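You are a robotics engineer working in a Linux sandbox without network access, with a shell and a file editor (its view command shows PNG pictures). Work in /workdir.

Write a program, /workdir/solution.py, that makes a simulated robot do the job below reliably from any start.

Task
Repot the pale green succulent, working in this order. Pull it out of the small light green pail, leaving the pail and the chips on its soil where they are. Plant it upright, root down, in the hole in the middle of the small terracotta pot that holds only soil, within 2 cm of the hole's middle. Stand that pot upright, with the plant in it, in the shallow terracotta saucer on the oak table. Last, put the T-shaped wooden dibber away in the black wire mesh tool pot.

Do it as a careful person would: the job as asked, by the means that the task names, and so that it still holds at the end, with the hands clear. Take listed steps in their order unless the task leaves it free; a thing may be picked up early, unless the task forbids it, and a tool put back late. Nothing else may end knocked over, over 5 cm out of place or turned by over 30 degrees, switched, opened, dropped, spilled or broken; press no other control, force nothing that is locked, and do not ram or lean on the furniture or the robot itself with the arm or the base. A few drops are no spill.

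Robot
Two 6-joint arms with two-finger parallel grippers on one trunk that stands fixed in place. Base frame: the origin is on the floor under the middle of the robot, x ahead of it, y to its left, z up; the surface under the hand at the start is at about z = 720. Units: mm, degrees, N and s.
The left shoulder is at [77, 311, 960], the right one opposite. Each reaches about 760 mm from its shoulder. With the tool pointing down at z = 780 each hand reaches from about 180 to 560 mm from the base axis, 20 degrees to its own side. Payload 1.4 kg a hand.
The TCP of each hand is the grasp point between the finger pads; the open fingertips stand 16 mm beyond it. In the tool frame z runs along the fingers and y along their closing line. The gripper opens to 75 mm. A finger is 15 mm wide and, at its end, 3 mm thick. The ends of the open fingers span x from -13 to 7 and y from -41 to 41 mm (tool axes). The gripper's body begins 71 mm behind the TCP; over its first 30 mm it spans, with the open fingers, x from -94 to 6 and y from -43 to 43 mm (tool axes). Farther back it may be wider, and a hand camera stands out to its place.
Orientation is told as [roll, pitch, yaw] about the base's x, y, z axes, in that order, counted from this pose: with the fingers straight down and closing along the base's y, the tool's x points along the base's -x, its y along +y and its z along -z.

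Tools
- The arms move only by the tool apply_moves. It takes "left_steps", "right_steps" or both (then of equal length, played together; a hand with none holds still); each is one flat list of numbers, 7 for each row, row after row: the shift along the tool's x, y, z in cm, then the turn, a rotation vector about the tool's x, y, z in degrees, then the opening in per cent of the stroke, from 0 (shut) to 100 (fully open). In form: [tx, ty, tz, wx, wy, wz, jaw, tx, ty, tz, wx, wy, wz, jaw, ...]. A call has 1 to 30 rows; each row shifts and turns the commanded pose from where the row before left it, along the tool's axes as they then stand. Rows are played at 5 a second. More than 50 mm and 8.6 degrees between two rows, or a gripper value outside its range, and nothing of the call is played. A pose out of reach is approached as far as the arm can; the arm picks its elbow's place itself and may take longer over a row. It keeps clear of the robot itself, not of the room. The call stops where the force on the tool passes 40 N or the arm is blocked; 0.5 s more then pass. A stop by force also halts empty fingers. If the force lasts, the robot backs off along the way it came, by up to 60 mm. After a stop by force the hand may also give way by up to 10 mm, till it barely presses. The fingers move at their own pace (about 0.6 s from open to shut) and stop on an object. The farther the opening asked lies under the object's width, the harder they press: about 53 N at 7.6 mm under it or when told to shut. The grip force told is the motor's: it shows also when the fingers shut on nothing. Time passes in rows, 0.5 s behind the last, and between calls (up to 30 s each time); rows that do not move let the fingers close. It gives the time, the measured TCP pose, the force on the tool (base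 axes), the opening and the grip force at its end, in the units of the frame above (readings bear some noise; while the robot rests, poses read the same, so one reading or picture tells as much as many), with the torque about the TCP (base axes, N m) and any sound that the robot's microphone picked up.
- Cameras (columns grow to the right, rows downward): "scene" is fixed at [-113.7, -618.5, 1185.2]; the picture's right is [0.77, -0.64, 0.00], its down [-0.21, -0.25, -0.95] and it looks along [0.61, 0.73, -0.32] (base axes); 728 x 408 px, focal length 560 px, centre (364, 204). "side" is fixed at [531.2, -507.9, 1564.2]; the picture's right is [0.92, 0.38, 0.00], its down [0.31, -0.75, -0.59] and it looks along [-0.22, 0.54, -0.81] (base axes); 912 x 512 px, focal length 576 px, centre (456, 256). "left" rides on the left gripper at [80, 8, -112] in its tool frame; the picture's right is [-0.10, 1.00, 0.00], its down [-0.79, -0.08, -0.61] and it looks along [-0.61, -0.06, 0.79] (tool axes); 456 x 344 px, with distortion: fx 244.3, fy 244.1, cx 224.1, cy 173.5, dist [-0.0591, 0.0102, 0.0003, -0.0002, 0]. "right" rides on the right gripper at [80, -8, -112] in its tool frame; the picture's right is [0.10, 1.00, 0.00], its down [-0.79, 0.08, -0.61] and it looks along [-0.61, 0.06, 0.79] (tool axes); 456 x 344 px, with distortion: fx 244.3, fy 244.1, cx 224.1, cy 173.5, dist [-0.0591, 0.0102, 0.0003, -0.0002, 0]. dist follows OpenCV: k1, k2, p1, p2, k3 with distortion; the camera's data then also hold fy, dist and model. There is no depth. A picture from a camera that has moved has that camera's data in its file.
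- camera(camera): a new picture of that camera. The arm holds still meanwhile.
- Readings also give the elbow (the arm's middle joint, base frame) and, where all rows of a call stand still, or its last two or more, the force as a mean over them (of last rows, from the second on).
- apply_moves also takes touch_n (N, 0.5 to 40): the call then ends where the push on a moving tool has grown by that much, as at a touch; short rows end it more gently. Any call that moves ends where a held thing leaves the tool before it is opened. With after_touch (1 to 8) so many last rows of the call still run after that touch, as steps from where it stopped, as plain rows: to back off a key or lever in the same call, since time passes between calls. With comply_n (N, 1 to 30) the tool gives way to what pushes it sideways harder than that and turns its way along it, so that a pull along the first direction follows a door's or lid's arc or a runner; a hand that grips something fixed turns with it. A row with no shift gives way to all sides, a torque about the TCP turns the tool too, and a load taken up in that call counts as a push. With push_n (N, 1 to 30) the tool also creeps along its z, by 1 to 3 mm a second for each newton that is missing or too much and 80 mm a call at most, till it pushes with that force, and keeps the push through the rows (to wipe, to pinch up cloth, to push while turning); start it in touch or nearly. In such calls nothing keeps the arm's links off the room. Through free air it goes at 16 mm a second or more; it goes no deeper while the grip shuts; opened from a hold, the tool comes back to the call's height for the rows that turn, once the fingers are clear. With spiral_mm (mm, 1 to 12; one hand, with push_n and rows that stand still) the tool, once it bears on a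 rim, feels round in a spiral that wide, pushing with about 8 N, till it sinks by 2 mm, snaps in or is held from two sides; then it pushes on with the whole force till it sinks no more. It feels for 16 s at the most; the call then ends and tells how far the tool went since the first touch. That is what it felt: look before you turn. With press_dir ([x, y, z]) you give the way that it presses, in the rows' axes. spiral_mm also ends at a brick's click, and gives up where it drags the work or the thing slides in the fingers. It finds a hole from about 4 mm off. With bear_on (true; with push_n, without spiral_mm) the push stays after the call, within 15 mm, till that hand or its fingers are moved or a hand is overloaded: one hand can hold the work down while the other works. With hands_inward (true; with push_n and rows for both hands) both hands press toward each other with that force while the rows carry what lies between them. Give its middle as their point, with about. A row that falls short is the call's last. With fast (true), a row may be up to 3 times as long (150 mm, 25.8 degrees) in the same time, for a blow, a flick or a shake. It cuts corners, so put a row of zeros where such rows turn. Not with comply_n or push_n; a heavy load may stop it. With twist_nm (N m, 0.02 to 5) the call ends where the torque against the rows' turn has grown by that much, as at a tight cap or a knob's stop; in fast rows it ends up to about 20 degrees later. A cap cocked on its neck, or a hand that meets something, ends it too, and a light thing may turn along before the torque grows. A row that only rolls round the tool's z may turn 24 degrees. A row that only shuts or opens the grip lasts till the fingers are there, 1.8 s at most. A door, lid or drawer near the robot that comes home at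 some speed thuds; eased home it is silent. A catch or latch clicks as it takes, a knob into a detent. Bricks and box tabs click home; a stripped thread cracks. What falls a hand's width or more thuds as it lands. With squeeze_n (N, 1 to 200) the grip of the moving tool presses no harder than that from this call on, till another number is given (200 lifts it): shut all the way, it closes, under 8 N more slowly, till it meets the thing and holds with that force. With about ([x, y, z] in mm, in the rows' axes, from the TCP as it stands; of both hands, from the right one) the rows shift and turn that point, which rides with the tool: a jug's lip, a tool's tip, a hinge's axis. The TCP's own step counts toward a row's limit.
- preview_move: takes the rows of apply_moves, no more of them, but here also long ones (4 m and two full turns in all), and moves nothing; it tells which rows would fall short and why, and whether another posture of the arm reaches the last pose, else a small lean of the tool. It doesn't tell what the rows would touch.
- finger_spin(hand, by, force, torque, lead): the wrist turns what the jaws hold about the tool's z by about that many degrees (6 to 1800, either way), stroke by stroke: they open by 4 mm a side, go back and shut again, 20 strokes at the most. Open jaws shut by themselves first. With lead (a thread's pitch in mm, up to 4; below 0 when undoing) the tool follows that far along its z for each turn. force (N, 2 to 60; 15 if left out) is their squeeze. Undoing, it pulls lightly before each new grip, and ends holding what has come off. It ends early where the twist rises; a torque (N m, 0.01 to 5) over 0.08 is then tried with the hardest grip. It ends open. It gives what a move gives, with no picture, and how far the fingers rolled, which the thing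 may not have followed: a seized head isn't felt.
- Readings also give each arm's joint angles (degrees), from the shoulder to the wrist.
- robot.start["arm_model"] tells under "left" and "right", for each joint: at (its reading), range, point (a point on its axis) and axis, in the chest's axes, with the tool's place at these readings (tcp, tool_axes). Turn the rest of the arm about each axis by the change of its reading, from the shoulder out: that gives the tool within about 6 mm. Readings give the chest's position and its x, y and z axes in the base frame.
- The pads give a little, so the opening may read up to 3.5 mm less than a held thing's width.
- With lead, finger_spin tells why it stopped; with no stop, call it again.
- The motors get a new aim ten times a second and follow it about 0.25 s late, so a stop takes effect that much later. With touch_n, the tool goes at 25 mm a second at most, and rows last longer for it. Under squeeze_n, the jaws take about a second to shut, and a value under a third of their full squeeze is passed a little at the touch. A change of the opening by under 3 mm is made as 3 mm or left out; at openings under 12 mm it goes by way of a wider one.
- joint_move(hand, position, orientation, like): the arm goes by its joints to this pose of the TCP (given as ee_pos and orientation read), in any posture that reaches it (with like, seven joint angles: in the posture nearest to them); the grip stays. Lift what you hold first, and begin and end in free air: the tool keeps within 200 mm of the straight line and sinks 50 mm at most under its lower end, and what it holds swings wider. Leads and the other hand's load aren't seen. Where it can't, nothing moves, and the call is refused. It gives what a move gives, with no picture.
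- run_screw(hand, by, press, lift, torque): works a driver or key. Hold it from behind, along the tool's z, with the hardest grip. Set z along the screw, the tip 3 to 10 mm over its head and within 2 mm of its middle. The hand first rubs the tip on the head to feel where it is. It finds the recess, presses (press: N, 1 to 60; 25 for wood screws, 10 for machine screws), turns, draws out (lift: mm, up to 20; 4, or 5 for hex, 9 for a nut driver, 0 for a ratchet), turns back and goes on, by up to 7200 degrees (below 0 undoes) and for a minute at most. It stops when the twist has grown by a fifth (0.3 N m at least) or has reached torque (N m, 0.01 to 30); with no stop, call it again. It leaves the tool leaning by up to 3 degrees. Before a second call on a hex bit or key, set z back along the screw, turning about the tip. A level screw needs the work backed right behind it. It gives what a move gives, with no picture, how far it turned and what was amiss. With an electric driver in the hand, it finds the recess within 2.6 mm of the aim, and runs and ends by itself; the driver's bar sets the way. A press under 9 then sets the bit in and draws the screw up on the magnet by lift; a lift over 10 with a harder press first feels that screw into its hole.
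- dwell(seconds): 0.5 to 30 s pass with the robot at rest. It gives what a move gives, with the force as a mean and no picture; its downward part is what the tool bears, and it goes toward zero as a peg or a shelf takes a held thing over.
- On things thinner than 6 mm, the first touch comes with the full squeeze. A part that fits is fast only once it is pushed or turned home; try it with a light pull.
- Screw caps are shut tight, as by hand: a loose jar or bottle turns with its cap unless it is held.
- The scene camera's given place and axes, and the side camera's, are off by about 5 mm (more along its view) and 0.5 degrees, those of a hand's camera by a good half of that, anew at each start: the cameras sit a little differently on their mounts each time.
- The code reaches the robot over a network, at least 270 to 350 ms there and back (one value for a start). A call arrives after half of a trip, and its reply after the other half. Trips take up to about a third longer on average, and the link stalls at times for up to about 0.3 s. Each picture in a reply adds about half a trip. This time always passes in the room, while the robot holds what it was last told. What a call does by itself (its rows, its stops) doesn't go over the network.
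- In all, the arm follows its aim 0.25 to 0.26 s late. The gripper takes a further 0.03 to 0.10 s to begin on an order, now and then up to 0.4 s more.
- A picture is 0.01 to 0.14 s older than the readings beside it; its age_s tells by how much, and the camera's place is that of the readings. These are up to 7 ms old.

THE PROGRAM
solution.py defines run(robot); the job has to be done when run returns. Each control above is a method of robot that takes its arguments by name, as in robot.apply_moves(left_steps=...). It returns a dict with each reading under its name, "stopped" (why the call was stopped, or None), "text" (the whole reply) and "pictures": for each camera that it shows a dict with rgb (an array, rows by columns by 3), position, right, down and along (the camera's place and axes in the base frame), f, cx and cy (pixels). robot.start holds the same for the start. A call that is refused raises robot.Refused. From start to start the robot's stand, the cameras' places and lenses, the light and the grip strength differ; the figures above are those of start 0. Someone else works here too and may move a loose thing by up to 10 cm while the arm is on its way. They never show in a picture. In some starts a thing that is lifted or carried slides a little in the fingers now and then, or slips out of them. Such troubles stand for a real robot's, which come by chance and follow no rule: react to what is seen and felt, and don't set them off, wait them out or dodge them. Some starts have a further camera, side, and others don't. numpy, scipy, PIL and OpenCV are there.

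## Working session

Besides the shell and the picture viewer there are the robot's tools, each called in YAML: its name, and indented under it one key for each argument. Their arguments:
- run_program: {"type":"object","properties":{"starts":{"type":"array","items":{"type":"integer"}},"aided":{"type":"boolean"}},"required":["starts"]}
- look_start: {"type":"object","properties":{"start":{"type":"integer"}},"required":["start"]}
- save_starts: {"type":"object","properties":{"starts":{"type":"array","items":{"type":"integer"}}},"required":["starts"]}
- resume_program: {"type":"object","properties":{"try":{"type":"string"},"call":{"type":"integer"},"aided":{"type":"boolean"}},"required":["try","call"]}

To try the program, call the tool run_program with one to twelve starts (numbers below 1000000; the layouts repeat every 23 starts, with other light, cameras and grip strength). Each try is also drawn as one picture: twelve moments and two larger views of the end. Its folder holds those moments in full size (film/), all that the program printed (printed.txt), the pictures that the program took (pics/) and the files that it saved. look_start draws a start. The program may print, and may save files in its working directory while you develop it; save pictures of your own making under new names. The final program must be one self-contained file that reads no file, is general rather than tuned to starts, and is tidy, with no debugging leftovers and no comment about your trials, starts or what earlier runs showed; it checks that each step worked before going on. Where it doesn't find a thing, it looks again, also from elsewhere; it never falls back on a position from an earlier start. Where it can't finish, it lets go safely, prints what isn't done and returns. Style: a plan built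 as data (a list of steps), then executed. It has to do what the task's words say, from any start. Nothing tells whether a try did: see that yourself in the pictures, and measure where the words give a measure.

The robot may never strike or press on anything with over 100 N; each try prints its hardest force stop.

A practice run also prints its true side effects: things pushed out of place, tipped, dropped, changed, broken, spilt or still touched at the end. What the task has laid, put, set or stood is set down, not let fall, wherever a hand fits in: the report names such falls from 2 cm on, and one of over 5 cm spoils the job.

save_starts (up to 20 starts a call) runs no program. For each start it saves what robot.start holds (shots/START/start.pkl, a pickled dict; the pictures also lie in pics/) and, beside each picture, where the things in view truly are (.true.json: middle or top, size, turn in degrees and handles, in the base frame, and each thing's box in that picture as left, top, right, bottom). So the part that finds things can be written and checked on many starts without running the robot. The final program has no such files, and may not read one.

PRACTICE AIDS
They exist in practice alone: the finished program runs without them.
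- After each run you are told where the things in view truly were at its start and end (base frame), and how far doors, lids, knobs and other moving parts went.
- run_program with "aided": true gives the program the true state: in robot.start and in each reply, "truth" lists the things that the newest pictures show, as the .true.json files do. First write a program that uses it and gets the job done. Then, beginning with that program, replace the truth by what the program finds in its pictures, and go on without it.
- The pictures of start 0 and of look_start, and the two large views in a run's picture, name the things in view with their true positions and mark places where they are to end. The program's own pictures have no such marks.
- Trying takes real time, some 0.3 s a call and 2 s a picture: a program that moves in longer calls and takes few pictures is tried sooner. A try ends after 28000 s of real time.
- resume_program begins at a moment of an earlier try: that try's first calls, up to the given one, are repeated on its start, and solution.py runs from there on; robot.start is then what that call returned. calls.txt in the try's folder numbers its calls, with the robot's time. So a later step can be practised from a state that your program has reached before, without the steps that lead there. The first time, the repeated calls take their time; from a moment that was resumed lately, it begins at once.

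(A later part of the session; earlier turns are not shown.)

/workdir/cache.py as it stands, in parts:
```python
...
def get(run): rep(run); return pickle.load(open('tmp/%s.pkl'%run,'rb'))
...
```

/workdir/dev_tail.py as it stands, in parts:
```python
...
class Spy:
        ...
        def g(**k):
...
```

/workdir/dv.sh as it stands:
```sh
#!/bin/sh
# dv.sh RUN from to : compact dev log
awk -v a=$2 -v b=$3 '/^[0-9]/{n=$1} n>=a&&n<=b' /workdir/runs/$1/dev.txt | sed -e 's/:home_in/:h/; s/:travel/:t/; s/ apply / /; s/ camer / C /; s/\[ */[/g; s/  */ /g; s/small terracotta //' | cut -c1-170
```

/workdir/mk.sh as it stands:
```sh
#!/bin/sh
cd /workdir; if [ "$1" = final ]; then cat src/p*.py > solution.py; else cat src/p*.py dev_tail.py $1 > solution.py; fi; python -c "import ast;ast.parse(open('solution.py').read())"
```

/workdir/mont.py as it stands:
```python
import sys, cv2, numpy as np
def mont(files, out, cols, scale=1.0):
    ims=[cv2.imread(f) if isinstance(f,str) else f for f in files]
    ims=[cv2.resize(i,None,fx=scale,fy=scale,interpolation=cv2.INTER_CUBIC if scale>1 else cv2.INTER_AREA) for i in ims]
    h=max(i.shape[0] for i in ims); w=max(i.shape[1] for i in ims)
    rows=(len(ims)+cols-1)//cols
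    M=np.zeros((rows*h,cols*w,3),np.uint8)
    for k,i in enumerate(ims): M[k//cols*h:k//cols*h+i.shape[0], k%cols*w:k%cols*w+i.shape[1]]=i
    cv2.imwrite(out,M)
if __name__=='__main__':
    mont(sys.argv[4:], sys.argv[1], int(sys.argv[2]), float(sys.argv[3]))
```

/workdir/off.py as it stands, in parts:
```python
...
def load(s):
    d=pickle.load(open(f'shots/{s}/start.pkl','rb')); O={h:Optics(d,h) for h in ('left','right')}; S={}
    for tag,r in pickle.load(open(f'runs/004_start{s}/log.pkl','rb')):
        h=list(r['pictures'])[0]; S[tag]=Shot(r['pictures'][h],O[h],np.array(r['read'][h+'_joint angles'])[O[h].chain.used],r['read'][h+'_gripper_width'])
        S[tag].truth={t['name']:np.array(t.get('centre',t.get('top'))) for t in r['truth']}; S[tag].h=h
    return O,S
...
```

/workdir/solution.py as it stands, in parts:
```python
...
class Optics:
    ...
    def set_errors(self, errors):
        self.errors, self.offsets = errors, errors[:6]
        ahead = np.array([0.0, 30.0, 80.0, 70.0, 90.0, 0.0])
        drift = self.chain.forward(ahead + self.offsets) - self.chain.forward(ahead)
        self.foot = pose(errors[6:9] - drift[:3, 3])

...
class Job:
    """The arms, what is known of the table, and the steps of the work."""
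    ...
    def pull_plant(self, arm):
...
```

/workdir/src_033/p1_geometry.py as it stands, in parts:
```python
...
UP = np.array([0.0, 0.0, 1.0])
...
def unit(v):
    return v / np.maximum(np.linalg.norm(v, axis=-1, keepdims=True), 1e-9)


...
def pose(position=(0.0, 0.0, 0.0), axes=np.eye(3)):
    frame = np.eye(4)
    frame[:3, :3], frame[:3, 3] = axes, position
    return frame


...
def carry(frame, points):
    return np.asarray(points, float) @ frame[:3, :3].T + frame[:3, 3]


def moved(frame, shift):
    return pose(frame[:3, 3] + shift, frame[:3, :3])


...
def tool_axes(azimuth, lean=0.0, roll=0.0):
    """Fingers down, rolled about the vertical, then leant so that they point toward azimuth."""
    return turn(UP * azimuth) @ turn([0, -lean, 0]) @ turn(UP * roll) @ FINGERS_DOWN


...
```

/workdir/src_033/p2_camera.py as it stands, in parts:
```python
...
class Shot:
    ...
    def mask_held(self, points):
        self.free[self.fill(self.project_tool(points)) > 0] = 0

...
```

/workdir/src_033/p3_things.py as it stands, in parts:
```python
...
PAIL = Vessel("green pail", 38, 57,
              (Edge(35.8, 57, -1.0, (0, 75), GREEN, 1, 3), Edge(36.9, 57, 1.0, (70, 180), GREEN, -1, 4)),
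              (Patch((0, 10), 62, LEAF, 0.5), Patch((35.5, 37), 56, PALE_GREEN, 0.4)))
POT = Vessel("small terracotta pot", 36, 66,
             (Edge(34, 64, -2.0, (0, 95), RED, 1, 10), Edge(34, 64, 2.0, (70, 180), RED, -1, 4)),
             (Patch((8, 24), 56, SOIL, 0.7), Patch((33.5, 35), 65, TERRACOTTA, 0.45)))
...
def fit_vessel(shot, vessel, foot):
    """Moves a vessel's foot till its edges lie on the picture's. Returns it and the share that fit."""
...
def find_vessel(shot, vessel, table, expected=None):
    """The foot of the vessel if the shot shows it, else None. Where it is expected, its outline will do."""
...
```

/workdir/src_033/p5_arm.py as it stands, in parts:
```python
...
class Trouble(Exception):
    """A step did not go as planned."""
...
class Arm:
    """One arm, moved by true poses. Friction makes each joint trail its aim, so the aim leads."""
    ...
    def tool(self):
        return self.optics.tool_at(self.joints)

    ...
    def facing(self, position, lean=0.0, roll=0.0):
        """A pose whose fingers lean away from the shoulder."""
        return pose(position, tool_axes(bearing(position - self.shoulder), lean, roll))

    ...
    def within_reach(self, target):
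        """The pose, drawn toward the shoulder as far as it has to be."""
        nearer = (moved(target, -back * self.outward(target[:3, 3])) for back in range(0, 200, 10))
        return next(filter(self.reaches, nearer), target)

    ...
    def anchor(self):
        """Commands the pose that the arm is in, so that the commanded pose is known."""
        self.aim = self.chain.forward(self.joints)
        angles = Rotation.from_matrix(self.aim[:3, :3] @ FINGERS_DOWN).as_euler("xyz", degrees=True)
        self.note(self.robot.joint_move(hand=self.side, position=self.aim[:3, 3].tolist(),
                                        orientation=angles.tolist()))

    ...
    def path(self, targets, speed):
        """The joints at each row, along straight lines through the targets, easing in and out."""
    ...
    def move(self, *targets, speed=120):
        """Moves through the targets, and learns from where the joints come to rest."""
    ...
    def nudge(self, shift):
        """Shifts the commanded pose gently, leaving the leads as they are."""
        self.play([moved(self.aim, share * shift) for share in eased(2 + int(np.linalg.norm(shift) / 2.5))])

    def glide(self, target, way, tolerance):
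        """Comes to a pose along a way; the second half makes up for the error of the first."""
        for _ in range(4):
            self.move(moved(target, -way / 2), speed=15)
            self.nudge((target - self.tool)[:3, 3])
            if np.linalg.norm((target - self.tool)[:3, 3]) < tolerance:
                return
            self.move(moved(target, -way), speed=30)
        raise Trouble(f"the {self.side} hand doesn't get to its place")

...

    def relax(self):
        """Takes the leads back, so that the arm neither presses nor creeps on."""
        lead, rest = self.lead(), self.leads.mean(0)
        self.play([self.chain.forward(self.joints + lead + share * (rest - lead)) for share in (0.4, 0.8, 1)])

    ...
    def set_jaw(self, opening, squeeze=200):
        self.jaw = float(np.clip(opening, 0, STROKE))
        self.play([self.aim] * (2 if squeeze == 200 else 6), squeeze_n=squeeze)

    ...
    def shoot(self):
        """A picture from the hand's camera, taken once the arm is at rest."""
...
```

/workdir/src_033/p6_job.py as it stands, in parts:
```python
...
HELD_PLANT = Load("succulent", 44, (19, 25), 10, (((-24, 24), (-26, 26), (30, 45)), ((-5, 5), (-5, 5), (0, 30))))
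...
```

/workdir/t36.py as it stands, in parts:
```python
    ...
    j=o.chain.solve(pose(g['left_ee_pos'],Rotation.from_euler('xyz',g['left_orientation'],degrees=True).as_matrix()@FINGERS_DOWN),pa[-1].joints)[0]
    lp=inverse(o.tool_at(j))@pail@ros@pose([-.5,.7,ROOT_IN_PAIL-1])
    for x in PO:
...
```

```bash
cd /workdir && cat > e19.py <<'E'

def chips(robot,arm):
    got={}
    for lean,roll,d in ((7,30,(-10,0,120)),(0,-20,(0,20,110)),(15,10,(-30,-20,110))):
        P=np.array([SX,200,720.])
        arm.move(arm.within_reach(arm.facing(P+d+40*UP,lean,roll)))
        r=robot.camera(camera='left')
        for t in r['truth']:
            if any(w in t['name'] for w in ('bark','chip','green pail','tuft')) and np.hypot(t['centre'][0]-SX,t['centre'][1]-200)<60:
                got[tuple(t['centre'])]=(t['name'],t['size'],t['yaw'],t['tilt'])
    for k,v in got.items(): print(np.subtract(k,[SX,200,720]),*v)
SX=550
def _run(robot):
    arm=Arm(robot,'left'); arm.anchor(); chips(robot,arm)
E
./mk.sh e19.py
```

```text
(no output)
```

resume_program:
  try: "033_start3"
  call: 115
  aided: true

```text
start 3: the program crashed; ended at 262 s after 0 calls; force stops 0; side effects: bark was pushed out of place; picture: runs/034_start3/film.png
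truly, at the start (base frame, mm): green pail middle [550.0, 200.0, 752.0], turned -90.0 degrees; pale green succulent middle [547.0, 200.0, 773.0], turned -90.0 degrees; planting hole in the small terracotta pot top [400.0, 0.0, 749.0], turned -90.0 degrees; small terracotta pot middle [400.0, 0.0, 753.0], turned -90.0 degrees; plant saucer middle [340.0, -160.0, 734.0], turned -90.0 degrees; wooden dibber middle [480.0, -127.0, 726.0], turned -90.0 degrees; wire mesh tool pot middle [570.0, -200.0, 769.0], turned -90.0 degrees; white planted pot middle [527.0, 108.0, 784.0], turned -90.0 degrees
truly, at the end (base frame, mm): green pail middle [547.0, 200.0, 752.0], turned -89.0 degrees; pale green succulent middle [330.0, -168.0, 788.0], turned -165.0 degrees; planting hole in the small terracotta pot top [331.0, -164.0, 757.0], turned -107.0 degrees; small terracotta pot middle [331.0, -164.0, 761.0], turned -107.0 degrees; plant saucer middle [340.0, -160.0, 734.0], turned -90.0 degrees; wooden dibber middle [575.0, -200.0, 781.0], turned 3.0 degrees; wire mesh tool pot middle [570.0, -200.0, 769.0], turned -90.0 degrees; leaf brush middle [495.0, -360.0, 725.0], turned -87.0 degrees; bare-root green succulent middle [547.0, -399.0, 727.0], turned -85.0 degrees; coir tuft middle [562.0, 224.0, 771.0], turned 174.0 degrees; white planted pot middle [527.0, 108.0, 784.0], turned -90.0 degrees; red-edged succulent middle [636.0, 203.0, 809.0], turned -90.0 degrees
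Traceback (most recent call last):
  File "solution.py", line 1322, in run
    try: _run(robot)
         ~~~~^^^^^^^
  File "solution.py", line 1337, in _run
    arm=Arm(robot,'left'); arm.anchor(); chips(robot,arm)
  File "solution.py", line 739, in __init__
    self.optics = Optics(robot.start, side)
                  ~~~~~~^^^^^^^^^^^^^^^^^^^
  File "solution.py", line 170, in __init__
    self.told_mount = inverse(self.chain.tool) @ camera_pose(start["pictures"][side])
                                                             ~~~~~~~~~~~~~~~~~^^^^^^
KeyError: 'left'
```

```bash
cd /workdir && sed -i 's/^    arm=Arm(robot,.left.); arm.anchor(); chips/    robot.start["pictures"].update(robot.camera(camera="left")["pictures"])\n&/' e19.py && tail -4 e19.py && ./mk.sh e19.py
```

```text
SX=550
def _run(robot):
    robot.start["pictures"].update(robot.camera(camera="left")["pictures"])
    arm=Arm(robot,'left'); arm.anchor(); chips(robot,arm)
```

resume_program:
  try: "033_start3"
  call: 115
  aided: true

```text
start 3: the program ran to its end; ended at 276 s after 8 calls; force stops 0; side effects: none; picture: runs/035_start3/film.png
truly, at the start (base frame, mm): green pail middle [550.0, 200.0, 752.0], turned -90.0 degrees; pale green succulent middle [547.0, 200.0, 773.0], turned -90.0 degrees; planting hole in the small terracotta pot top [400.0, 0.0, 749.0], turned -90.0 degrees; small terracotta pot middle [400.0, 0.0, 753.0], turned -90.0 degrees; plant saucer middle [340.0, -160.0, 734.0], turned -90.0 degrees; wooden dibber middle [480.0, -127.0, 726.0], turned -90.0 degrees; wire mesh tool pot middle [570.0, -200.0, 769.0], turned -90.0 degrees; white planted pot middle [527.0, 108.0, 784.0], turned -90.0 degrees
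truly, at the end (base frame, mm): green pail middle [547.0, 200.0, 752.0], turned -89.0 degrees; pale green succulent middle [330.0, -168.0, 788.0], turned -165.0 degrees; planting hole in the small terracotta pot top [331.0, -164.0, 757.0], turned -107.0 degrees; small terracotta pot middle [331.0, -164.0, 761.0], turned -107.0 degrees; plant saucer middle [340.0, -160.0, 734.0], turned -90.0 degrees; wooden dibber middle [575.0, -200.0, 781.0], turned 3.0 degrees; wire mesh tool pot middle [570.0, -200.0, 769.0], turned -90.0 degrees; withered leaf middle [531.0, 172.0, 771.0], turned 155.0 degrees; bark chip middle [520.0, 199.0, 771.0], turned -96.0 degrees; bark chip middle [526.0, 221.0, 771.0], turned -103.0 degrees; bark chip middle [561.0, 171.0, 771.0], turned -125.0 degrees; bark chip middle [562.0, 178.0, 771.0], turned -60.0 degrees; bark chip middle [549.0, 227.0, 773.0], turned -138.0 degrees; bark chip middle [576.0, 193.0, 774.0], turned -50.0 degrees; bark chip middle [541.0, 227.0, 771.0], turned -70.0 degrees; pebble middle [607.0, 171.0, 800.0], turned -43.0 degrees
[-3.  0. 32.] green pail [76.0, 76.0, 64.0] -89.0 0
[-30.  -1.  51.] bark chip [19.0, 4.0, 5.0] -96.0 0
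[-1. 27. 53.] bark chip [11.0, 5.0, 4.0] -138.0 54
[-24.  21.  51.] bark chip [10.0, 3.0, 4.0] -103.0 0
[-9. 27. 51.] bark chip [11.0, 4.0, 4.0] -70.0 0
[12. 24. 51.] coir tuft [12.0, 10.0, 5.0] 174.0 0
[ 12. -22.  51.] bark chip [9.0, 5.0, 4.0] -60.0 0
[26.  4. 51.] bark chip [14.0, 3.0, 4.0] -67.0 69
[ 11. -29.  51.] bark chip [6.0, 6.0, 4.0] -125.0 0
[26. -7. 54.] bark chip [14.0, 3.0, 4.0] -50.0 125
```

```bash
cd /workdir && ls runs/035_start3/pics; cat > v21.py <<'E'
import pickle,sys,numpy as np,cv2
from mont import mont
out=[]
for run,ns in (('033_start3',(29,31)),('035_start3',(4,6,8))):
    LOG,st=pickle.load(open('runs/%s/log.pkl'%run,'rb'))
    for n,tag,name,k,r in LOG:
        if n in ns and name=='camera':
            p=r['pictures']['left']; P=np.array([548,200,772.])-p['position']; z=P@p['along']; u=p['f']*(P@p['right'])/z+p['cx']; v=p['f']*(P@p['down'])/z+p['cy']
            w=50*244/z; s=250/w; M=np.array([[s,0,250-s*u],[0,s,250-s*v]]); out.append(cv2.warpAffine(np.ascontiguousarray(p['rgb'][...,::-1]),M,(500,500),flags=cv2.INTER_CUBIC))
            print(run,n,[(t['centre'],t['yaw'],t['tilt'],t['size'][0]) for t in r['truth'] if 'bark' in t['name'] and 565<t['centre'][0]<590 and t['centre'][2]<780])
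import os
if os.path.exists('tmp/m1.png'): os.remove('tmp/m1.png')
mont(out,'tmp/m1.png',3)
E
python v21.py
```

```text
144_left.json
144_left.png
147_left.json
147_left.png
150_left.json
150_left.png
152_left.json
152_left.png
033_start3 29 []
033_start3 31 [([576.0, 186.0, 771.0], -121.0, 0, 15.0)]
035_start3 4 []
035_start3 6 [([576.0, 204.0, 771.0], -67.0, 69, 14.0)]
035_start3 8 [([576.0, 193.0, 774.0], -50.0, 125, 14.0)]
```

View /workdir/tmp/m1.png

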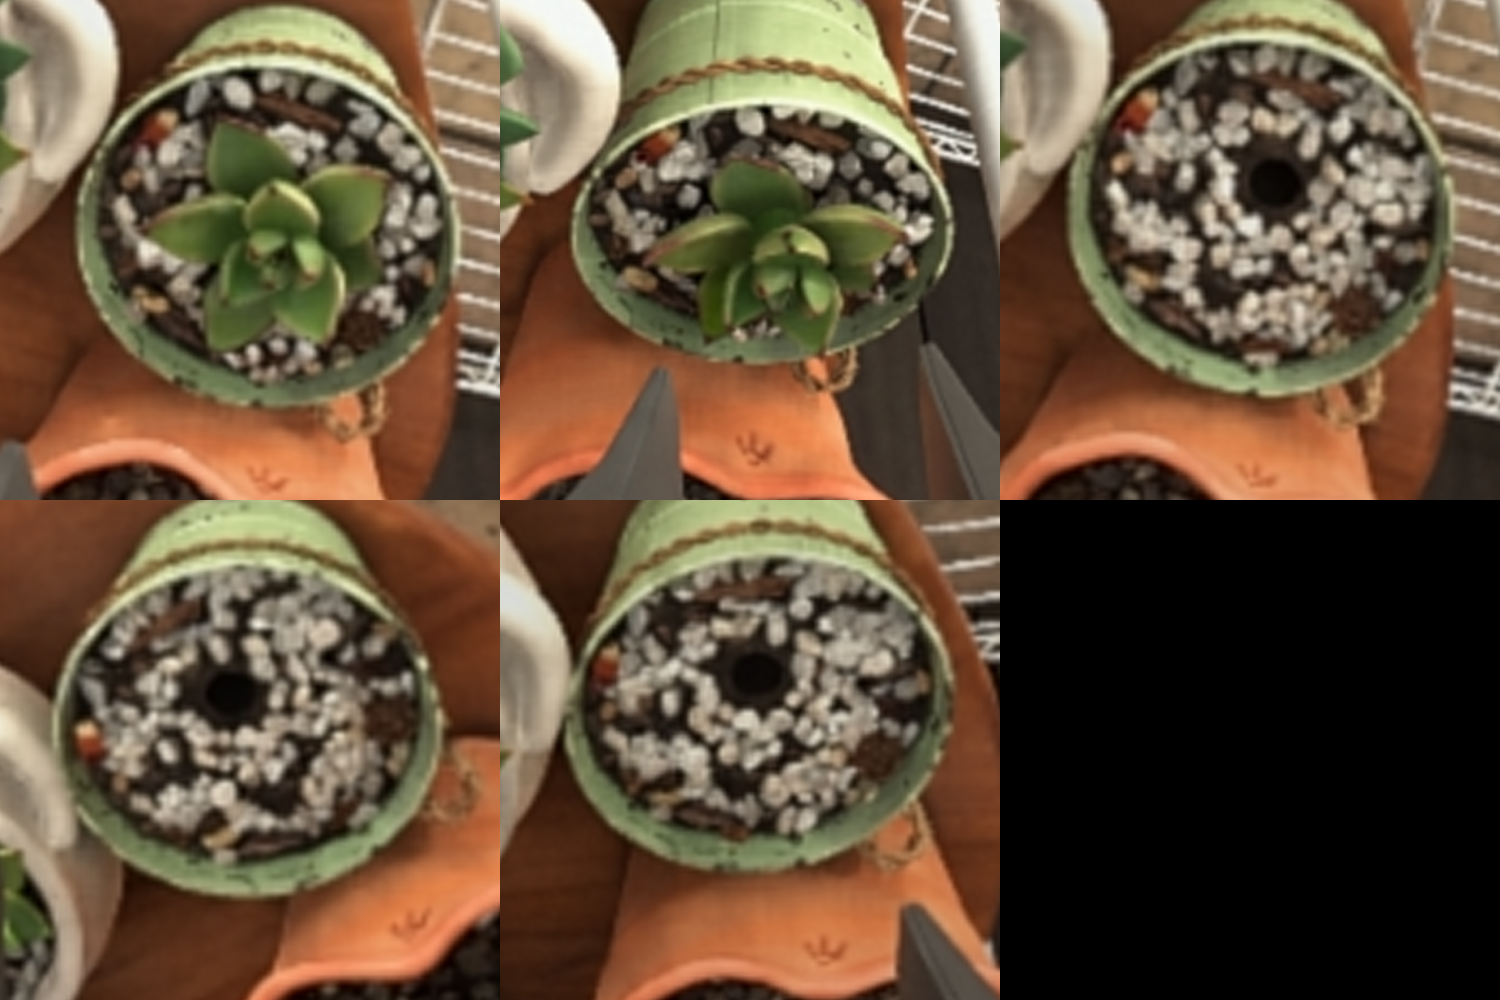

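```bash
cd /workdir && cat > t42.py <<'E'
import pickle,sys,glob,numpy as np,collections
H=collections.defaultdict(list)
for f in sorted(glob.glob('runs/03[0-3]_*/log.pkl')):
    LOG,st=pickle.load(open(f,'rb')); P=None; pulled=False; seen={}
    for n,tag,name,k,r in LOG:
        if tag.startswith('pull') and 'grip' in tag: pulled=True
        for t in r.get('truth') or []:
            if t['name']=='green pail' and P is None: P=np.array(t['centre'])
        if name!='camera' or P is None: continue
        for t in r.get('truth') or []:
            d=np.array(t['centre'])-P
            if np.hypot(*d[:2])<40 and 10<d[2]<30 and 'succulent' not in t['name']:
                key=(t['name'],tuple(int(s) for s in t['size'])); v=(int(d[0]),int(d[1]),int(d[2]+32),int(t['yaw']),t['tilt'])
                H[key,pulled].append(v)
for k in sorted(H): print(k,collections.Counter(H[k]).most_common(7))
E
python t42.py | cut -c1-330
```

```text
Traceback (most recent call last):
  File "/workdir/t42.py", line 11, in <module>
    d=np.array(t['centre'])-P
               ~^^^^^^^^^^
KeyError: 'centre'
```

```bash
cd /workdir && sed -i "s/d=np.array(t\['centre'\])-P/d=np.array(t.get('centre',[0,0,0]))-P/" t42.py && python t42.py | cut -c1-330
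```

```text
(('bark chip', (6, 6, 4)), False) [((13, -28, 51, -125, 0), 56)]
(('bark chip', (6, 6, 4)), True) [((10, -29, 51, -128, 0), 25), ((11, -30, 51, -129, 0), 22), ((12, -30, 51, -126, 0), 12), ((12, -29, 51, -126, 0), 1)]
(('bark chip', (9, 5, 4)), False) [((14, -21, 51, -57, 0), 32)]
(('bark chip', (9, 5, 4)), True) [((14, -23, 51, -60, 0), 25), ((14, -22, 51, -58, 0), 13), ((14, -22, 51, -62, 0), 1)]
(('bark chip', (10, 3, 4)), False) [((-20, 23, 51, -106, 0), 23)]
(('bark chip', (10, 3, 4)), True) [((-21, 20, 51, -102, 0), 12), ((-21, 21, 51, -101, 0), 1), ((-23, 19, 51, -91, 32), 1), ((-23, 18, 51, -91, 29), 1)]
(('bark chip', (11, 4, 4)), False) [((-5, 27, 51, -60, 0), 17)]
(('bark chip', (11, 4, 4)), True) [((-5, 26, 51, -61, 0), 19), ((-7, 26, 51, -62, 0), 2), ((-6, 26, 51, -63, 0), 1)]
(('bark chip', (11, 5, 4)), False) [((3, 28, 51, -143, 0), 55), ((3, 29, 51, -143, 0), 29)]
(('bark chip', (11, 5, 4)), True) [((3, 27, 51, -131, 0), 27), ((1, 28, 51, -131, 0), 2), ((2, 27, 51, -127, 0), 1), ((-1, 29, 51, -163, 0), 1)]
(('bark chip', (14, 3, 4)), True) [((28, 3, 51, -72, 0), 6), ((28, 4, 51, -70, 10), 4), ((28, 4, 51, -70, 9), 1)]
(('bark chip', (15, 4, 5)), False) [((26, -14, 51, -121, 0), 87)]
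(('bark chip', (15, 4, 5)), True) [((25, -15, 51, -122, 0), 43), ((25, -13, 51, -120, 0), 11)]
(('bark chip', (19, 4, 5)), False) [((-27, -1, 51, -101, 0), 156)]
(('bark chip', (19, 4, 5)), True) [((-28, -2, 51, -98, 0), 48), ((-28, -3, 51, -97, 0), 13), ((-27, -1, 51, -98, 0), 1)]
(('coir tuft', (12, 10, 5)), False) [((15, 24, 51, 173, 0), 183)]
(('coir tuft', (12, 10, 5)), True) [((14, 23, 51, 173, 0), 41), ((14, 23, 51, 176, 0), 41), ((15, 22, 51, 175, 0), 38), ((12, 24, 51, 176, 0), 30), ((12, 24, 51, 174, 0), 21), ((13, 23, 51, 177, 0), 20), ((15, 22, 51, 172, 0), 12)]
(('pale wood chip', (6, 3, 7)), False) [((23, 22, 52, 138, 0), 23)]
(('pale wood chip', (6, 3, 7)), True) [((22, 21, 52, 137, 0), 1)]
(('withered leaf', (10, 6, 5)), False) [((-17, -26, 51, 155, 0), 114)]
(('withered leaf', (10, 6, 5)), True) [((-18, -29, 51, 153, 0), 40), ((-19, -27, 51, 155, 0), 25), ((-18, -28, 51, 157, 0), 14), ((-18, -28, 51, 155, 0), 1)]
```

```bash
cd /workdir
cat > st.py <<'E'
# python st.py RUN CALL : state of the job after that call, as tmp/state.py
import pickle,sys,os,base64,numpy as np,io,contextlib
run,N=sys.argv[1],int(sys.argv[2]); out='/workdir/tmp/state_%s_%d.py'%(run,N)
if not os.path.exists(out):
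    LOG,start=pickle.load(open(f'/workdir/runs/{run}/log.pkl','rb'))
    src=open(f'/workdir/runs/{run}/solution.py').read().split('# ---- dev logging')[0]
    G={'__name__':'__main__'}; exec(compile(src,'sol','exec'),G)
    class End(BaseException): pass
    class R:
        class Refused(Exception): pass
        def __init__(s): s.start=start; s.i=0
        def __getattr__(s,name):
            def f(**k):
                if s.i>=N: raise End
                e=LOG[s.i]; s.i+=1; assert e[2]==name,(e[:3],name); return dict({'text':''},**e[4])
            return f
    J=[]; init=G['Job'].__init__
    def _i(s,r): init(s,r); J.append(s)
    G['Job'].__init__=_i
    try: G['run'](R())
    except End: pass
    j=J[0]; names={id(G[k]):k for k in G if k.isupper()}
    st={k:start[k] for k in start if k not in('pictures','truth','text')}; st['pictures']={h:{k:v for k,v in start['pictures'][h].items() if k!='rgb'} for h in('left','right')}
    S=dict(start=st,table=j.table,growth=j.growth,places={names[id(k)]:v for k,v in j.places.items()},
      arms={h:dict(errors=a.optics.errors,shift=a.optics.mount_shift,load=a.load and names[id(a.load)],**{k:getattr(a,k) for k in('joints','leads','jaw','aim','load_pose','gripped_at','opening')}) for h,a in j.arms.items()})
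    open(out,'w').write('''
import base64
def restore(robot):
    S=pickle.loads(base64.b64decode(%r)); robot.start=S['start']; job=Job(robot)
    job.table,job.growth,job.places=S['table'],S['growth'],{globals()[k]:v for k,v in S['places'].items()}
    for h,d in S['arms'].items():
        a=job.arms[h]; a.optics.set_errors(d.pop('errors')); a.optics.mount_shift=d.pop('shift'); l=d.pop('load'); a.load=l and globals()[l]; a.__dict__.update(d)
    robot.job=job
    return job
'''%base64.b64encode(pickle.dumps(S)))
os.system('cp %s /workdir/tmp/state.py'%out)
E
time python st.py 033_start3 27; ls -la tmp/state.py
cat > e20.py <<'E'

CH={(6,6,4):(13,-28,-125),(9,5,4):(14,-21,-57),(10,3,4):(-20,23,-106),(11,4,4):(-5,27,-60),(11,5,4):(3,28.5,-143),(14,3,4):(29,4,-70),(15,4,5):(26,-14,-121),(19,4,5):(-27,-1,-101),(12,10,5):(15,24,173),(6,3,7):(23,22,138),(10,6,5):(-17,-26,155)}
def chipline(r,P0):
    o=[]
    for t in r.get('truth') or []:
        k=tuple(int(s) for s in t.get('size',()))
        if t['name']=='green pail': o.insert(0,'pail%s/%d'%(np.int32(np.subtract(t['centre'],P0)),t['yaw']+90))
        if k in CH and np.hypot(*np.subtract(t['centre'],P0)[:2])<45: o.append('%d.%d:%d/%d'%(*k[:2],(t['yaw']-CH[k][2]+180)%360-180,t['tilt']))
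    return ' '.join(o)
def audit(job,arm,P0,waits=(10,20,30)):
    arm.move(arm.within_reach(arm.facing(np.array([P0[0]-20,P0[1],880.]),0,10)))
    r=arm.robot.camera(camera='left'); print(chipline(r,P0))
    for w in waits: print(chipline(arm.robot.dwell(seconds=w),P0))
def _run(robot):
    job=restore(robot); arm=job.arms['left']; P0=[550,200,752]
    job.pull_plant(arm)
    audit(job,arm,P0)
E
./mk.sh "tmp/state.py e20.py"
```

```text
-rw-r--r-- 1 agent agent 17418 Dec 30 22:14 tmp/state.py
real	0m17.368s
user	0m18.535s
sys	0m0.710s
```

resume_program:
  try: "033_start3"
  call: 27
  aided: true

```text
start 3: the program ran to its end; ended at 148 s after 19 calls; force stops 0; side effects: pale echeveria is still touched; picture: runs/036_start3/film.png
truly, at the start (base frame, mm): green pail middle [550.0, 200.0, 752.0], turned -90.0 degrees; pale green succulent middle [547.0, 200.0, 773.0], turned -90.0 degrees; planting hole in the small terracotta pot top [400.0, 0.0, 749.0], turned -90.0 degrees; small terracotta pot middle [400.0, 0.0, 753.0], turned -90.0 degrees; plant saucer middle [340.0, -160.0, 734.0], turned -90.0 degrees; wooden dibber middle [480.0, -127.0, 726.0], turned -90.0 degrees; wire mesh tool pot middle [570.0, -200.0, 769.0], turned -90.0 degrees; white planted pot middle [527.0, 108.0, 784.0], turned -90.0 degrees
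truly, at the end (base frame, mm): green pail middle [548.0, 200.0, 752.0], turned -86.0 degrees; pale green succulent middle [490.0, 206.0, 857.0], turned -112.0 degrees; planting hole in the small terracotta pot top [400.0, 0.0, 749.0], turned -90.0 degrees; small terracotta pot middle [400.0, 0.0, 753.0], turned -90.0 degrees; plant saucer middle [340.0, -160.0, 734.0], turned -90.0 degrees; wooden dibber middle [480.0, -127.0, 726.0], turned -90.0 degrees; wire mesh tool pot middle [570.0, -200.0, 769.0], turned -90.0 degrees; withered leaf middle [532.0, 173.0, 771.0], turned 159.0 degrees; coir tuft middle [562.0, 225.0, 771.0], turned -179.0 degrees; red-edged succulent middle [636.0, 203.0, 809.0], turned -90.0 degrees; white planted pot middle [527.0, 108.0, 784.0], turned -90.0 degrees; frilled terracotta pot middle [641.0, 202.0, 767.0], turned -90.0 degrees; bark chip middle [678.0, 176.0, 799.0], turned 155.0 degrees; pebble middle [687.0, 207.0, 800.0], turned -165.0 degrees; round terracotta planter middle [623.0, 17.0, 795.0], turned -90.0 degrees; white-edged spiky succulent middle [743.0, 90.0, 827.0], turned -90.0 degrees
pail[-2  0  0]/4 10.6:5/45 12.10:8/0
pail[-2  0  0]/4 10.6:5/45 12.10:8/0
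pail[-2  0  0]/4 10.6:4/46 12.10:8/0
pail[-2  0  0]/4 10.6:4/46 12.10:8/0
```

```bash
cd /workdir
sed -i 's/\[-.5,.7,ROOT_IN_PAIL-1\]/[-2,.8,ROOT_IN_PAIL-1]/' t36.py; python cache.py 033; python t36.py 033 032 2>&1 | cut -c1-150
```

```text
032_start0 [8, 10, 10, 8] off [  1.3  -0.5] own [  0.0  -0.5  -0.3] snap [ -0.8  -0.4   0.5] tilt 0 tries 2
032_start12 [10, 11, 9, 8] off [  1.7   0.0] own [  2.2  -0.0  -1.9] snap [ -0.4   0.1   0.8] tilt 2 tries 19
    [  7.0   6.0  -0.3] 12
    [ 13.8  11.3   0.1] 25
    [ 15.6  12.7  -0.2] 27
032_start13 [9, 10, 9, 7] off [  0.9  -1.5] own [  1.3   0.1  -0.8] snap [  0.8   0.2  -0.2] tilt 1 tries 5
032_start14 [10, 11, 8, 8] off [ -1.2   0.5] own [  0.2  -0.2  -0.3] snap [ -2.0  -0.0   2.0] tilt 1 tries 4
032_start3 [7, 10, 10, 9] off [ -1.7   1.0] own [ -0.6   0.6   0.2] snap [ -2.8   0.7   2.3] tilt 1 tries 3
032_start6 [8, 10, 10, 10] off [  1.3   0.0] own [  0.5  -0.1  -0.5] snap [ -0.6   0.0   0.6] tilt 1 tries 2
032_start7 [10, 11, 7, 8] off [ -0.4  -1.5] own [ -0.1  -0.8   0.0] snap [ -1.5  -0.7   1.3] tilt 1 tries 1
032_start9 [7, 10, 10, 9] off [  3.0   1.5] own [  0.0   2.3  -0.3] snap [ -3.6   2.5   3.5] tilt 5 tries 2
033_start0 [8, 10, 10, 8] off [  1.2  -4.5] own [ -1.5  -2.8   1.2] snap [ -2.3  -2.8   2.0] tilt 10 tries 2
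033_start12 [9, 11, 9, 7] off [ -1.7   1.0] own [ -0.7   1.3  -0.5] snap [ -2.4   1.4   1.3] tilt 2 tries 1
033_start13 [8, 10, 9, 7] off [  2.2  -1.0] own [  0.5   0.3  -0.9] snap [ -0.2   0.3  -0.2] tilt 1 tries 1
033_start14 [10, 11, 8, 8] off [ -0.8   0.5] own [ -0.6   1.0  -0.5] snap [ -2.4   1.1   1.4] tilt 3 tries 1
033_start15 [10, 11, 8, 6] off [  4.8  -4.0] own [  3.6  -1.0  -1.2] snap [  3.0  -1.0  -0.6] tilt 3 tries 11
033_start16 [10, 10, 7, 7] off [  0.4  -1.0] own [ -1.1   0.1  -0.3] snap [ -3.2   0.2   1.9] tilt 1 tries 1
033_start17 [7, 10, 9, 9] off [  1.7   0.5] own [  0.4   0.3  -1.1] snap [ -2.2   0.4   1.6] tilt 2 tries 1
033_start3 [7, 10, 10, 9] off [ -2.4   0.5] own [ -3.2  -0.2   2.7] snap [ -5.6  -0.1   5.0] tilt 1 tries 1
033_start6 [8, 10, 10, 10] off [  0.0   0.0] own [ -0.9  -0.2   0.2] snap [ -1.0  -0.1   0.3] tilt 0 tries 1
033_start9 [7, 10, 10, 9] off [  0.0  -0.5] own [ -1.7   0.2   0.8] snap [ -4.6   0.3   3.9] tilt 0 tries 2
[ -0.1   0.0  -0.2  -1.8   0.1   1.5   0.6  -0.5] [  1.5   1.0   1.0   1.9   1.0   1.4   1.8   1.6]
```

```bash
cd /workdir && python - <<'E'
import re
p='src/p5_arm.py'; s=open(p).read()
a=s.index('    def glide('); b=s.index('    def relax(')
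new='''    def creep(self, target, along, lag):
        """Goes along a line to a pose in short steps, each of which makes up for the error to the side.

        Returns whether it got there; it gives up where the hand falls behind its command by lag."""
        due = self.tool[:3, 3] @ along
        while due - self.tool[:3, 3] @ along < lag:
            error = (target - self.tool)[:3, 3]
            if error @ along < 1:
                return True
            step, aside = min(error @ along, 3.0), error - (error @ along) * along
            self.nudge(step * along + unit(aside) * min(0.6 * np.linalg.norm(aside), 1.2))
            due += step
        return False

    def glide(self, target, way, tolerance):
        """Comes to a pose along a way, whose first part takes up the play in the joints."""
        for _ in range(3):
            self.move(moved(target, -way), speed=30)
            self.move(moved(target, -0.7 * way), speed=15)
            if self.creep(target, unit(way), 12) and np.linalg.norm((target - self.tool)[:3, 3]) < tolerance:
                return
        raise Trouble(f"the {self.side} hand doesn't get to its place")

    def lower(self, most):
        """Goes on downward till something bears the hand or its load."""
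        if self.creep(moved(self.tool, -most * UP), -UP, 5):
            raise Trouble(f"the {self.side} hand met nothing on its way down")

'''
open(p,'w').write(s[:a]+new+s[b:])
E
cat >> e20.py <<'E'
def audit(job,arm,P0,waits=(20,30)):
    P=np.array([P0[0],P0[1],720.])
    for lean,roll,d in ((20,30,(0,0,150)),(20,-10,(0,20,150))):
        arm.move(arm.within_reach(arm.facing(P+d,lean,roll)))
        print(chipline(arm.robot.camera(camera='left'),P0))
    for w in waits: print(chipline(arm.robot.dwell(seconds=w),P0))
def _run(robot):
    job=restore(robot); arm=job.arms['left']; P0=[550,200,752]
    job.pull_plant(arm)
    arm.set_jaw(0,25); print(arm.opening,LOG[-1][4]['left_finger_force'])
    audit(job,arm,P0)
E
./mk.sh "tmp/state.py e20.py"
```

```text
(no output)
```

resume_program:
  try: "033_start3"
  call: 27
  aided: true

```text
start 3: the program ran to its end; ended at 143 s after 23 calls; force stops 0; side effects: pale echeveria is still touched; picture: runs/037_start3/film.png
truly, at the start (base frame, mm): green pail middle [550.0, 200.0, 752.0], turned -90.0 degrees; pale green succulent middle [547.0, 200.0, 773.0], turned -90.0 degrees; planting hole in the small terracotta pot top [400.0, 0.0, 749.0], turned -90.0 degrees; small terracotta pot middle [400.0, 0.0, 753.0], turned -90.0 degrees; plant saucer middle [340.0, -160.0, 734.0], turned -90.0 degrees; wooden dibber middle [480.0, -127.0, 726.0], turned -90.0 degrees; wire mesh tool pot middle [570.0, -200.0, 769.0], turned -90.0 degrees; white planted pot middle [527.0, 108.0, 784.0], turned -90.0 degrees
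truly, at the end (base frame, mm): green pail middle [549.0, 199.0, 752.0], turned -89.0 degrees; pale green succulent middle [549.0, 221.0, 850.0], turned -133.0 degrees; planting hole in the small terracotta pot top [400.0, 0.0, 749.0], turned -90.0 degrees; small terracotta pot middle [400.0, 0.0, 753.0], turned -90.0 degrees; plant saucer middle [340.0, -160.0, 734.0], turned -90.0 degrees; wooden dibber middle [480.0, -127.0, 726.0], turned -90.0 degrees; wire mesh tool pot middle [570.0, -200.0, 769.0], turned -90.0 degrees; pebble middle [601.0, 231.0, 801.0], turned -119.0 degrees; bark chip middle [543.0, 226.0, 771.0], turned -61.0 degrees; red-edged succulent middle [636.0, 203.0, 809.0], turned -90.0 degrees; bark chip middle [552.0, 229.0, 771.0], turned -138.0 degrees; coir tuft middle [564.0, 223.0, 771.0], turned 174.0 degrees; pebble middle [607.0, 171.0, 800.0], turned -43.0 degrees; bark chip middle [528.0, 221.0, 771.0], turned -103.0 degrees; bark chip middle [578.0, 203.0, 771.0], turned -70.0 degrees; bark chip middle [521.0, 198.0, 771.0], turned -93.0 degrees
21.8 24.1
pail[-1 -1  0]/1 6.3:0/0 11.4:-1/0 9.5:-2/0 12.10:1/0 11.5:6/11 14.3:0/0
pail[-1 -1  0]/1 11.5:6/10 11.4:-1/0 12.10:1/0 10.3:3/0 14.3:0/0 19.4:8/0
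pail[-1 -1  0]/1 11.4:-1/0 11.5:5/3 12.10:1/0 10.3:3/0 14.3:0/0 19.4:8/0
pail[-1 -1  0]/1 11.4:-1/0 11.5:5/0 12.10:1/0 10.3:3/0 14.3:0/0 19.4:8/0
```

```bash
cd /workdir && ./dv.sh $(ls runs | tail -1) 1 30 | cut -c1-130
```

```text
1 pull_plant:h:t:move l t56 [538.4 204.3 860.2] w74.8 f[0 0 1]
2 pull_plant:h:shoot C l pail(550,200,752,0,-90.0) plant(547,200,773,0,-90.0) pot(400,0,753,0,-90.0) sau(340,-160,734,0,-90.0) dib
 spot green pail [544.3 200.5 719.7]
 rosette (array([-4.1, 0.7]), 25)
3 pull_plant:h:t:move l t60 [539.2 200.7 819. ] w45.8 f[6 0 -1]
4 pull_plant:h:shoot C l
 spot green pail [541. 197.9 719.7]
 glide to [535.7 198.1 795.8]
5 pull_plant:_g l t62 [535.9 198.1 818.8] w45.8 f[6 -1 1]
6 pull_plant:_g l t64 [535.9 197.8 814.2] w45.8 f[0 0 2]
7 pull_plant:_g l t66 [534. 197.2 809. ] w45.8 f[-1 0 2]
8 pull_plant:_g l t67 [535.2 197. 806.7] w45.8 f[0 0 2]
9 pull_plant:_g l t68 [534.8 198.1 802.9] w45.8 f[0 0 1]
10 pull_plant:_g l t70 [535.6 197.9 801. ] w45.8 f[0 0 2]
11 pull_plant:_g l t71 [535.7 197.5 798. ] w45.8 f[1 -1 2]
12 pull_plant:_g l t73 [535.4 197.3 795.7] w45.8 f[2 0 2]
13 pull_plant:relax l t74 [535.7 197.6 795.6] w45.8 f[-1 0 0]
14 pull_plant:grip l t78 [538.9 199. 796.3] w22.0 f[2 -1 -1] SOUND heard: pop
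15 pull_plant:grip l t79 [538.9 199. 796.3] w22.0 f[2 -1 1]
16 pull_plant:shift l t83 [537.8 199. 833.4] w22.0 f[4 -1 -3]
17 set_jaw l t85 [539.9 197.6 836.8] w21.8 f[5 -1 -2]
18 move l t87 [549. 200.1 865.5] w21.8 f[-7 1 0]
19 C l pail(549,199,752,0,-89.0) plant(549,193,844,13,-97.0)
20 move l t90 [550.2 220.4 870.8] w21.5 f[4 -1 0]
21 C l plant(549,223,848,7,-132.0)
22 dwell r t112 [277.9 -330.7 1003.3] w75.1 f[0 0 1]
23 dwell r t142 [277.7 -330.7 1003.4] w75.1 f[1 -1 0]
```

```bash
cd /workdir && cat > t43.py <<'E'
from cache import *
np.set_printoptions(precision=1,suppress=True,linewidth=220,formatter={'float':'{:5.1f}'.format})
runs=sorted(os.path.basename(d) for a in sys.argv[1:] for d in glob.glob('runs/%s*'%a))
for run in runs:
    O,S,t=get(run)
    PO=[x for x in S.values() if x.tag=='plant:home_in:shoot'][:8]
    F=[find_vessel(x,POT,t) for x in S.values() if 'survey' in x.tag and x.h=='left']; pr=pose(np.median([f for f in F if f is not None],0))
    lp=pose([-3,0,13])@pose(axes=(tool_axes(0,25)).T)@pose([0,0,-32])
    o=[]
    for x in PO:
        for box in HELD_PLANT.boxes: x.mask_held(carry(lp,list(itertools.product(*box))))
        f=find_vessel(x,POT,t,pr)
        if f is not None: g,fit=fit_vessel(x,POT,pose(f)[:3,3]); o.append('%.1f(%.2f)'%(g[2]-720,fit))
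    pa=[x for x in S.values() if x.tag=='pull_plant:home_in:shoot'][:2]
    print(run,'table %.1f'%(t-720),*o,'| pail',*['%.1f'%(find_vessel(x,PAIL,t)[2]-720) for x in pa])
E
python t43.py 033 032
```

```text
032_start0 table 2.4 -0.8(0.90) -0.7(0.87) 0.2(0.91) -0.2(0.85) | pail 0.8 0.9
032_start12 table 6.7 1.3(0.87) 2.0(0.87) 2.1(0.94) 2.2(0.83) 2.6(0.89) 2.0(0.79) 2.6(0.90) 2.2(0.80) | pail 0.9 1.3
032_start13 table -0.5 0.8(0.88) 0.7(0.87) 0.7(0.91) 0.5(0.90) 0.9(0.91) 0.4(0.92) 0.5(0.93) 0.8(0.95) | pail 1.4 2.4
032_start14 table -0.5 0.9(0.87) 1.9(0.73) 1.0(0.94) 0.9(0.81) 1.3(0.90) 1.0(0.83) 1.0(0.94) 0.8(0.86) | pail 2.0 2.0
032_start3 table -2.2 0.8(0.88) 1.2(0.88) 0.5(0.92) 1.1(0.87) 1.0(0.96) 0.9(0.90) | pail -0.5 0.5
032_start6 table -0.7 0.1(0.91) 0.8(0.88) 0.8(0.96) 0.6(0.88) | pail 1.4 1.6
032_start7 table 2.3 -0.3(0.84) 0.7(0.69) | pail 0.9 1.5
032_start9 table 0.5 0.9(0.88) 2.2(0.70) 1.6(0.95) 0.8(0.82) | pail -1.1 2.0
033_start0 table 1.6 -0.2(0.96) 0.2(0.87) 1.0(0.92) 0.3(0.86) | pail 1.6 1.8Traceback (most recent call last):
  File "/workdir/t43.py", line 15, in <module>
    print(run,'table %.1f'%(t-720),*o,'| pail',*['%.1f'%(find_vessel(x,PAIL,t)[2]-720) for x in pa])
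                                                         ~~~~~~~~~~~~~~~~~~~~~^^^
TypeError: 'NoneType' object is not subscriptable
```

```bash
cd /workdir && cat >> e20.py <<'E'
def _run(robot):
    job=restore(robot); arm=job.arms['left']; P0=[550,200,752]
    hi=job.home_in
    def h(arm,thing,hover,**k):
        p,s=hi(arm,thing,hover,**k)
        if arm.jaw<50:
            for i in range(4): print('fit',fit_vessel(s,PAIL,p[:3,3])); s=arm.shoot()
        return p,s
    job.home_in=h
    job.pull_plant(arm)
    arm.set_jaw(0,45); print(arm.opening,LOG[-1][4]['left_finger_force'],LOG[-1][4].get('heard'))
    audit(job,arm,P0)
E
./mk.sh "tmp/state.py e20.py"; grep glide runs/036_start3/dev.txt
```

```text
   glide to [535.  198.3 796.4]
```

resume_program:
  try: "033_start3"
  call: 27
  aided: true

```text
start 3: the program ran to its end; ended at 145 s after 27 calls; force stops 0; side effects: pale echeveria is still touched; picture: runs/038_start3/film.png
truly, at the start (base frame, mm): green pail middle [550.0, 200.0, 752.0], turned -90.0 degrees; pale green succulent middle [547.0, 200.0, 773.0], turned -90.0 degrees; planting hole in the small terracotta pot top [400.0, 0.0, 749.0], turned -90.0 degrees; small terracotta pot middle [400.0, 0.0, 753.0], turned -90.0 degrees; plant saucer middle [340.0, -160.0, 734.0], turned -90.0 degrees; wooden dibber middle [480.0, -127.0, 726.0], turned -90.0 degrees; wire mesh tool pot middle [570.0, -200.0, 769.0], turned -90.0 degrees; white planted pot middle [527.0, 108.0, 784.0], turned -90.0 degrees
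truly, at the end (base frame, mm): green pail middle [547.0, 200.0, 752.0], turned -83.0 degrees; pale green succulent middle [549.0, 222.0, 847.0], turned -128.0 degrees; planting hole in the small terracotta pot top [400.0, 0.0, 749.0], turned -90.0 degrees; small terracotta pot middle [400.0, 0.0, 753.0], turned -90.0 degrees; plant saucer middle [340.0, -160.0, 734.0], turned -90.0 degrees; wooden dibber middle [480.0, -127.0, 726.0], turned -90.0 degrees; wire mesh tool pot middle [570.0, -200.0, 769.0], turned -90.0 degrees; pebble middle [601.0, 231.0, 801.0], turned -119.0 degrees; bark chip middle [540.0, 226.0, 771.0], turned -52.0 degrees; coir tuft middle [560.0, 226.0, 771.0], turned -177.0 degrees; bark chip middle [548.0, 230.0, 771.0], turned -131.0 degrees; red-edged succulent middle [636.0, 203.0, 809.0], turned -90.0 degrees; pebble middle [607.0, 171.0, 800.0], turned -43.0 degrees; bark chip middle [525.0, 220.0, 770.0], turned -101.0 degrees; bark chip middle [575.0, 208.0, 771.0], turned -65.0 degrees; bark chip middle [520.0, 197.0, 771.0], turned -92.0 degrees
fit (array([539.3, 197.9, 721.3]), np.float64(0.6351351351351351))
fit (array([539.4, 198. , 721.2]), np.float64(0.6486486486486487))
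fit (array([539.4, 198. , 721.1]), np.float64(0.6216216216216216))
fit (array([539.8, 198. , 720.8]), np.float64(0.7567567567567568))
21.5 38.3 None
pail[-3  0  0]/7 9.5:-9/0 15.4:6/0 14.3:5/0 11.4:3/0 12.10:10/0 6.6:7/0
pail[-3  0  0]/7 12.10:10/0 11.4:6/4 11.5:10/2 14.3:5/0 10.3:4/69 15.4:6/0
pail[-3  0  0]/7 12.10:10/0 11.4:7/1 11.5:12/0 14.3:5/0 10.3:5/62 15.4:6/0
pail[-3  0  0]/7 11.4:8/0 12.10:10/0 11.5:12/0 10.3:5/62 14.3:5/0 19.4:9/0
```

```bash
cd /workdir && ./dv.sh $(ls runs | tail -1) 8 30 | cut -c1-110
```

```text
8 pull_plant:shoot C l
 glide to [535. 198.7 796.5]
9 pull_plant:_g l t65 [534.5 199.3 819.5] w45.8 f[6 -1 1]
10 pull_plant:_g l t66 [535.8 198.6 813.4] w45.8 f[0 0 2]
11 pull_plant:_g l t68 [534.5 198.2 811.6] w45.8 f[0 0 2]
12 pull_plant:_g l t69 [535. 198.1 808.3] w45.8 f[1 0 2]
13 pull_plant:_g l t71 [533.9 198.9 804.9] w45.8 f[0 -1 2]
14 pull_plant:_g l t72 [533.7 198.9 801.2] w45.8 f[0 1 1]
15 pull_plant:_g l t74 [534.2 198.7 798.4] w45.8 f[-2 1 1]
16 pull_plant:_g l t75 [534.6 198.1 796.8] w45.8 f[-3 0 2]
17 pull_plant:relax l t76 [535.2 198.8 796.7] w45.8 f[-2 0 0]
18 pull_plant:grip l t80 [536.7 200.4 797. ] w22.0 f[0 0 -1]
19 pull_plant:grip l t81 [536.7 200.4 797. ] w22.0 f[1 0 0]
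20 pull_plant:shift l t85 [535.2 200.7 833.6] w22.0 f[1 -1 -2] SOUND heard: pop
21 set_jaw l t87 [535.4 200.9 835.3] w21.5 f[-6 1 -2]
22 move l t89 [549.7 200.5 867.3] w21.5 f[-6 1 0]
23 C l pail(547,200,752,0,-83.0) plant(551,193,844,13,-93.0)
24 move l t92 [549.9 221.5 870.2] w21.5 f[6 -1 0]
25 C l plant(550,223,846,7,-128.0)
26 dwell r t114 [277.8 -330.7 1003.4] w75.1 f[1 0 0]
27 dwell r t145 [277.6 -330.7 1003.5] w75.1 f[0 0 1]
```

```bash
cd /workdir && cat >> e20.py <<'E'
def _run(robot):
    job=restore(robot); arm=job.arms['left']; P0=[550,200,752]
    job.pull_plant(arm)
    arm.set_jaw(0,199); print(arm.opening,LOG[-1][4]['left_finger_force'],LOG[-1][4].get('heard'))
    arm.robot.dwell(seconds=5);print(arm.opening,LOG[-1][4]['left_finger_force'],LOG[-1][4].get('heard'))
    audit(job,arm,P0)
E
./mk.sh "tmp/state.py e20.py"
```

```text
(no output)
```

resume_program:
  try: "033_start3"
  call: 27
  aided: true

```text
start 3: the program ran to its end; ended at 149 s after 24 calls; force stops 0; side effects: pale echeveria is still touched; picture: runs/039_start3/film.png
truly, at the start (base frame, mm): green pail middle [550.0, 200.0, 752.0], turned -90.0 degrees; pale green succulent middle [547.0, 200.0, 773.0], turned -90.0 degrees; planting hole in the small terracotta pot top [400.0, 0.0, 749.0], turned -90.0 degrees; small terracotta pot middle [400.0, 0.0, 753.0], turned -90.0 degrees; plant saucer middle [340.0, -160.0, 734.0], turned -90.0 degrees; wooden dibber middle [480.0, -127.0, 726.0], turned -90.0 degrees; wire mesh tool pot middle [570.0, -200.0, 769.0], turned -90.0 degrees; white planted pot middle [527.0, 108.0, 784.0], turned -90.0 degrees
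truly, at the end (base frame, mm): green pail middle [547.0, 200.0, 752.0], turned -80.0 degrees; pale green succulent middle [550.0, 222.0, 846.0], turned -126.0 degrees; planting hole in the small terracotta pot top [400.0, 0.0, 749.0], turned -90.0 degrees; small terracotta pot middle [400.0, 0.0, 753.0], turned -90.0 degrees; plant saucer middle [340.0, -160.0, 734.0], turned -90.0 degrees; wooden dibber middle [480.0, -127.0, 726.0], turned -90.0 degrees; wire mesh tool pot middle [570.0, -200.0, 769.0], turned -90.0 degrees; coir tuft middle [560.0, 225.0, 771.0], turned -173.0 degrees; bark chip middle [540.0, 224.0, 771.0], turned -58.0 degrees; bark chip middle [547.0, 229.0, 771.0], turned -133.0 degrees; red-edged succulent middle [636.0, 203.0, 809.0], turned -90.0 degrees; pebble middle [607.0, 171.0, 800.0], turned -43.0 degrees; bark chip middle [576.0, 207.0, 771.0], turned -64.0 degrees; bark chip middle [523.0, 218.0, 770.0], turned -92.0 degrees; bark chip middle [575.0, 193.0, 771.0], turned -113.0 degrees; bark chip middle [521.0, 195.0, 771.0], turned -85.0 degrees
21.5 56.0 None
21.5 55.8 None
pail[-3  0  0]/10 9.5:0/0 6.3:8/0 14.3:6/0 12.10:14/0 11.4:2/0 15.4:8/0
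pail[-3  0  0]/10 12.10:14/0 11.5:10/0 11.4:2/0 10.3:14/16 14.3:6/0 15.4:8/0 19.4:16/0
pail[-3  0  0]/10 12.10:14/0 11.5:10/0 11.4:2/0 10.3:14/17 14.3:6/0 15.4:8/0 19.4:16/0
pail[-3  0  0]/10 12.10:14/0 11.4:2/0 11.5:10/0 14.3:6/0 10.3:14/17 15.4:8/0 19.4:16/0
```

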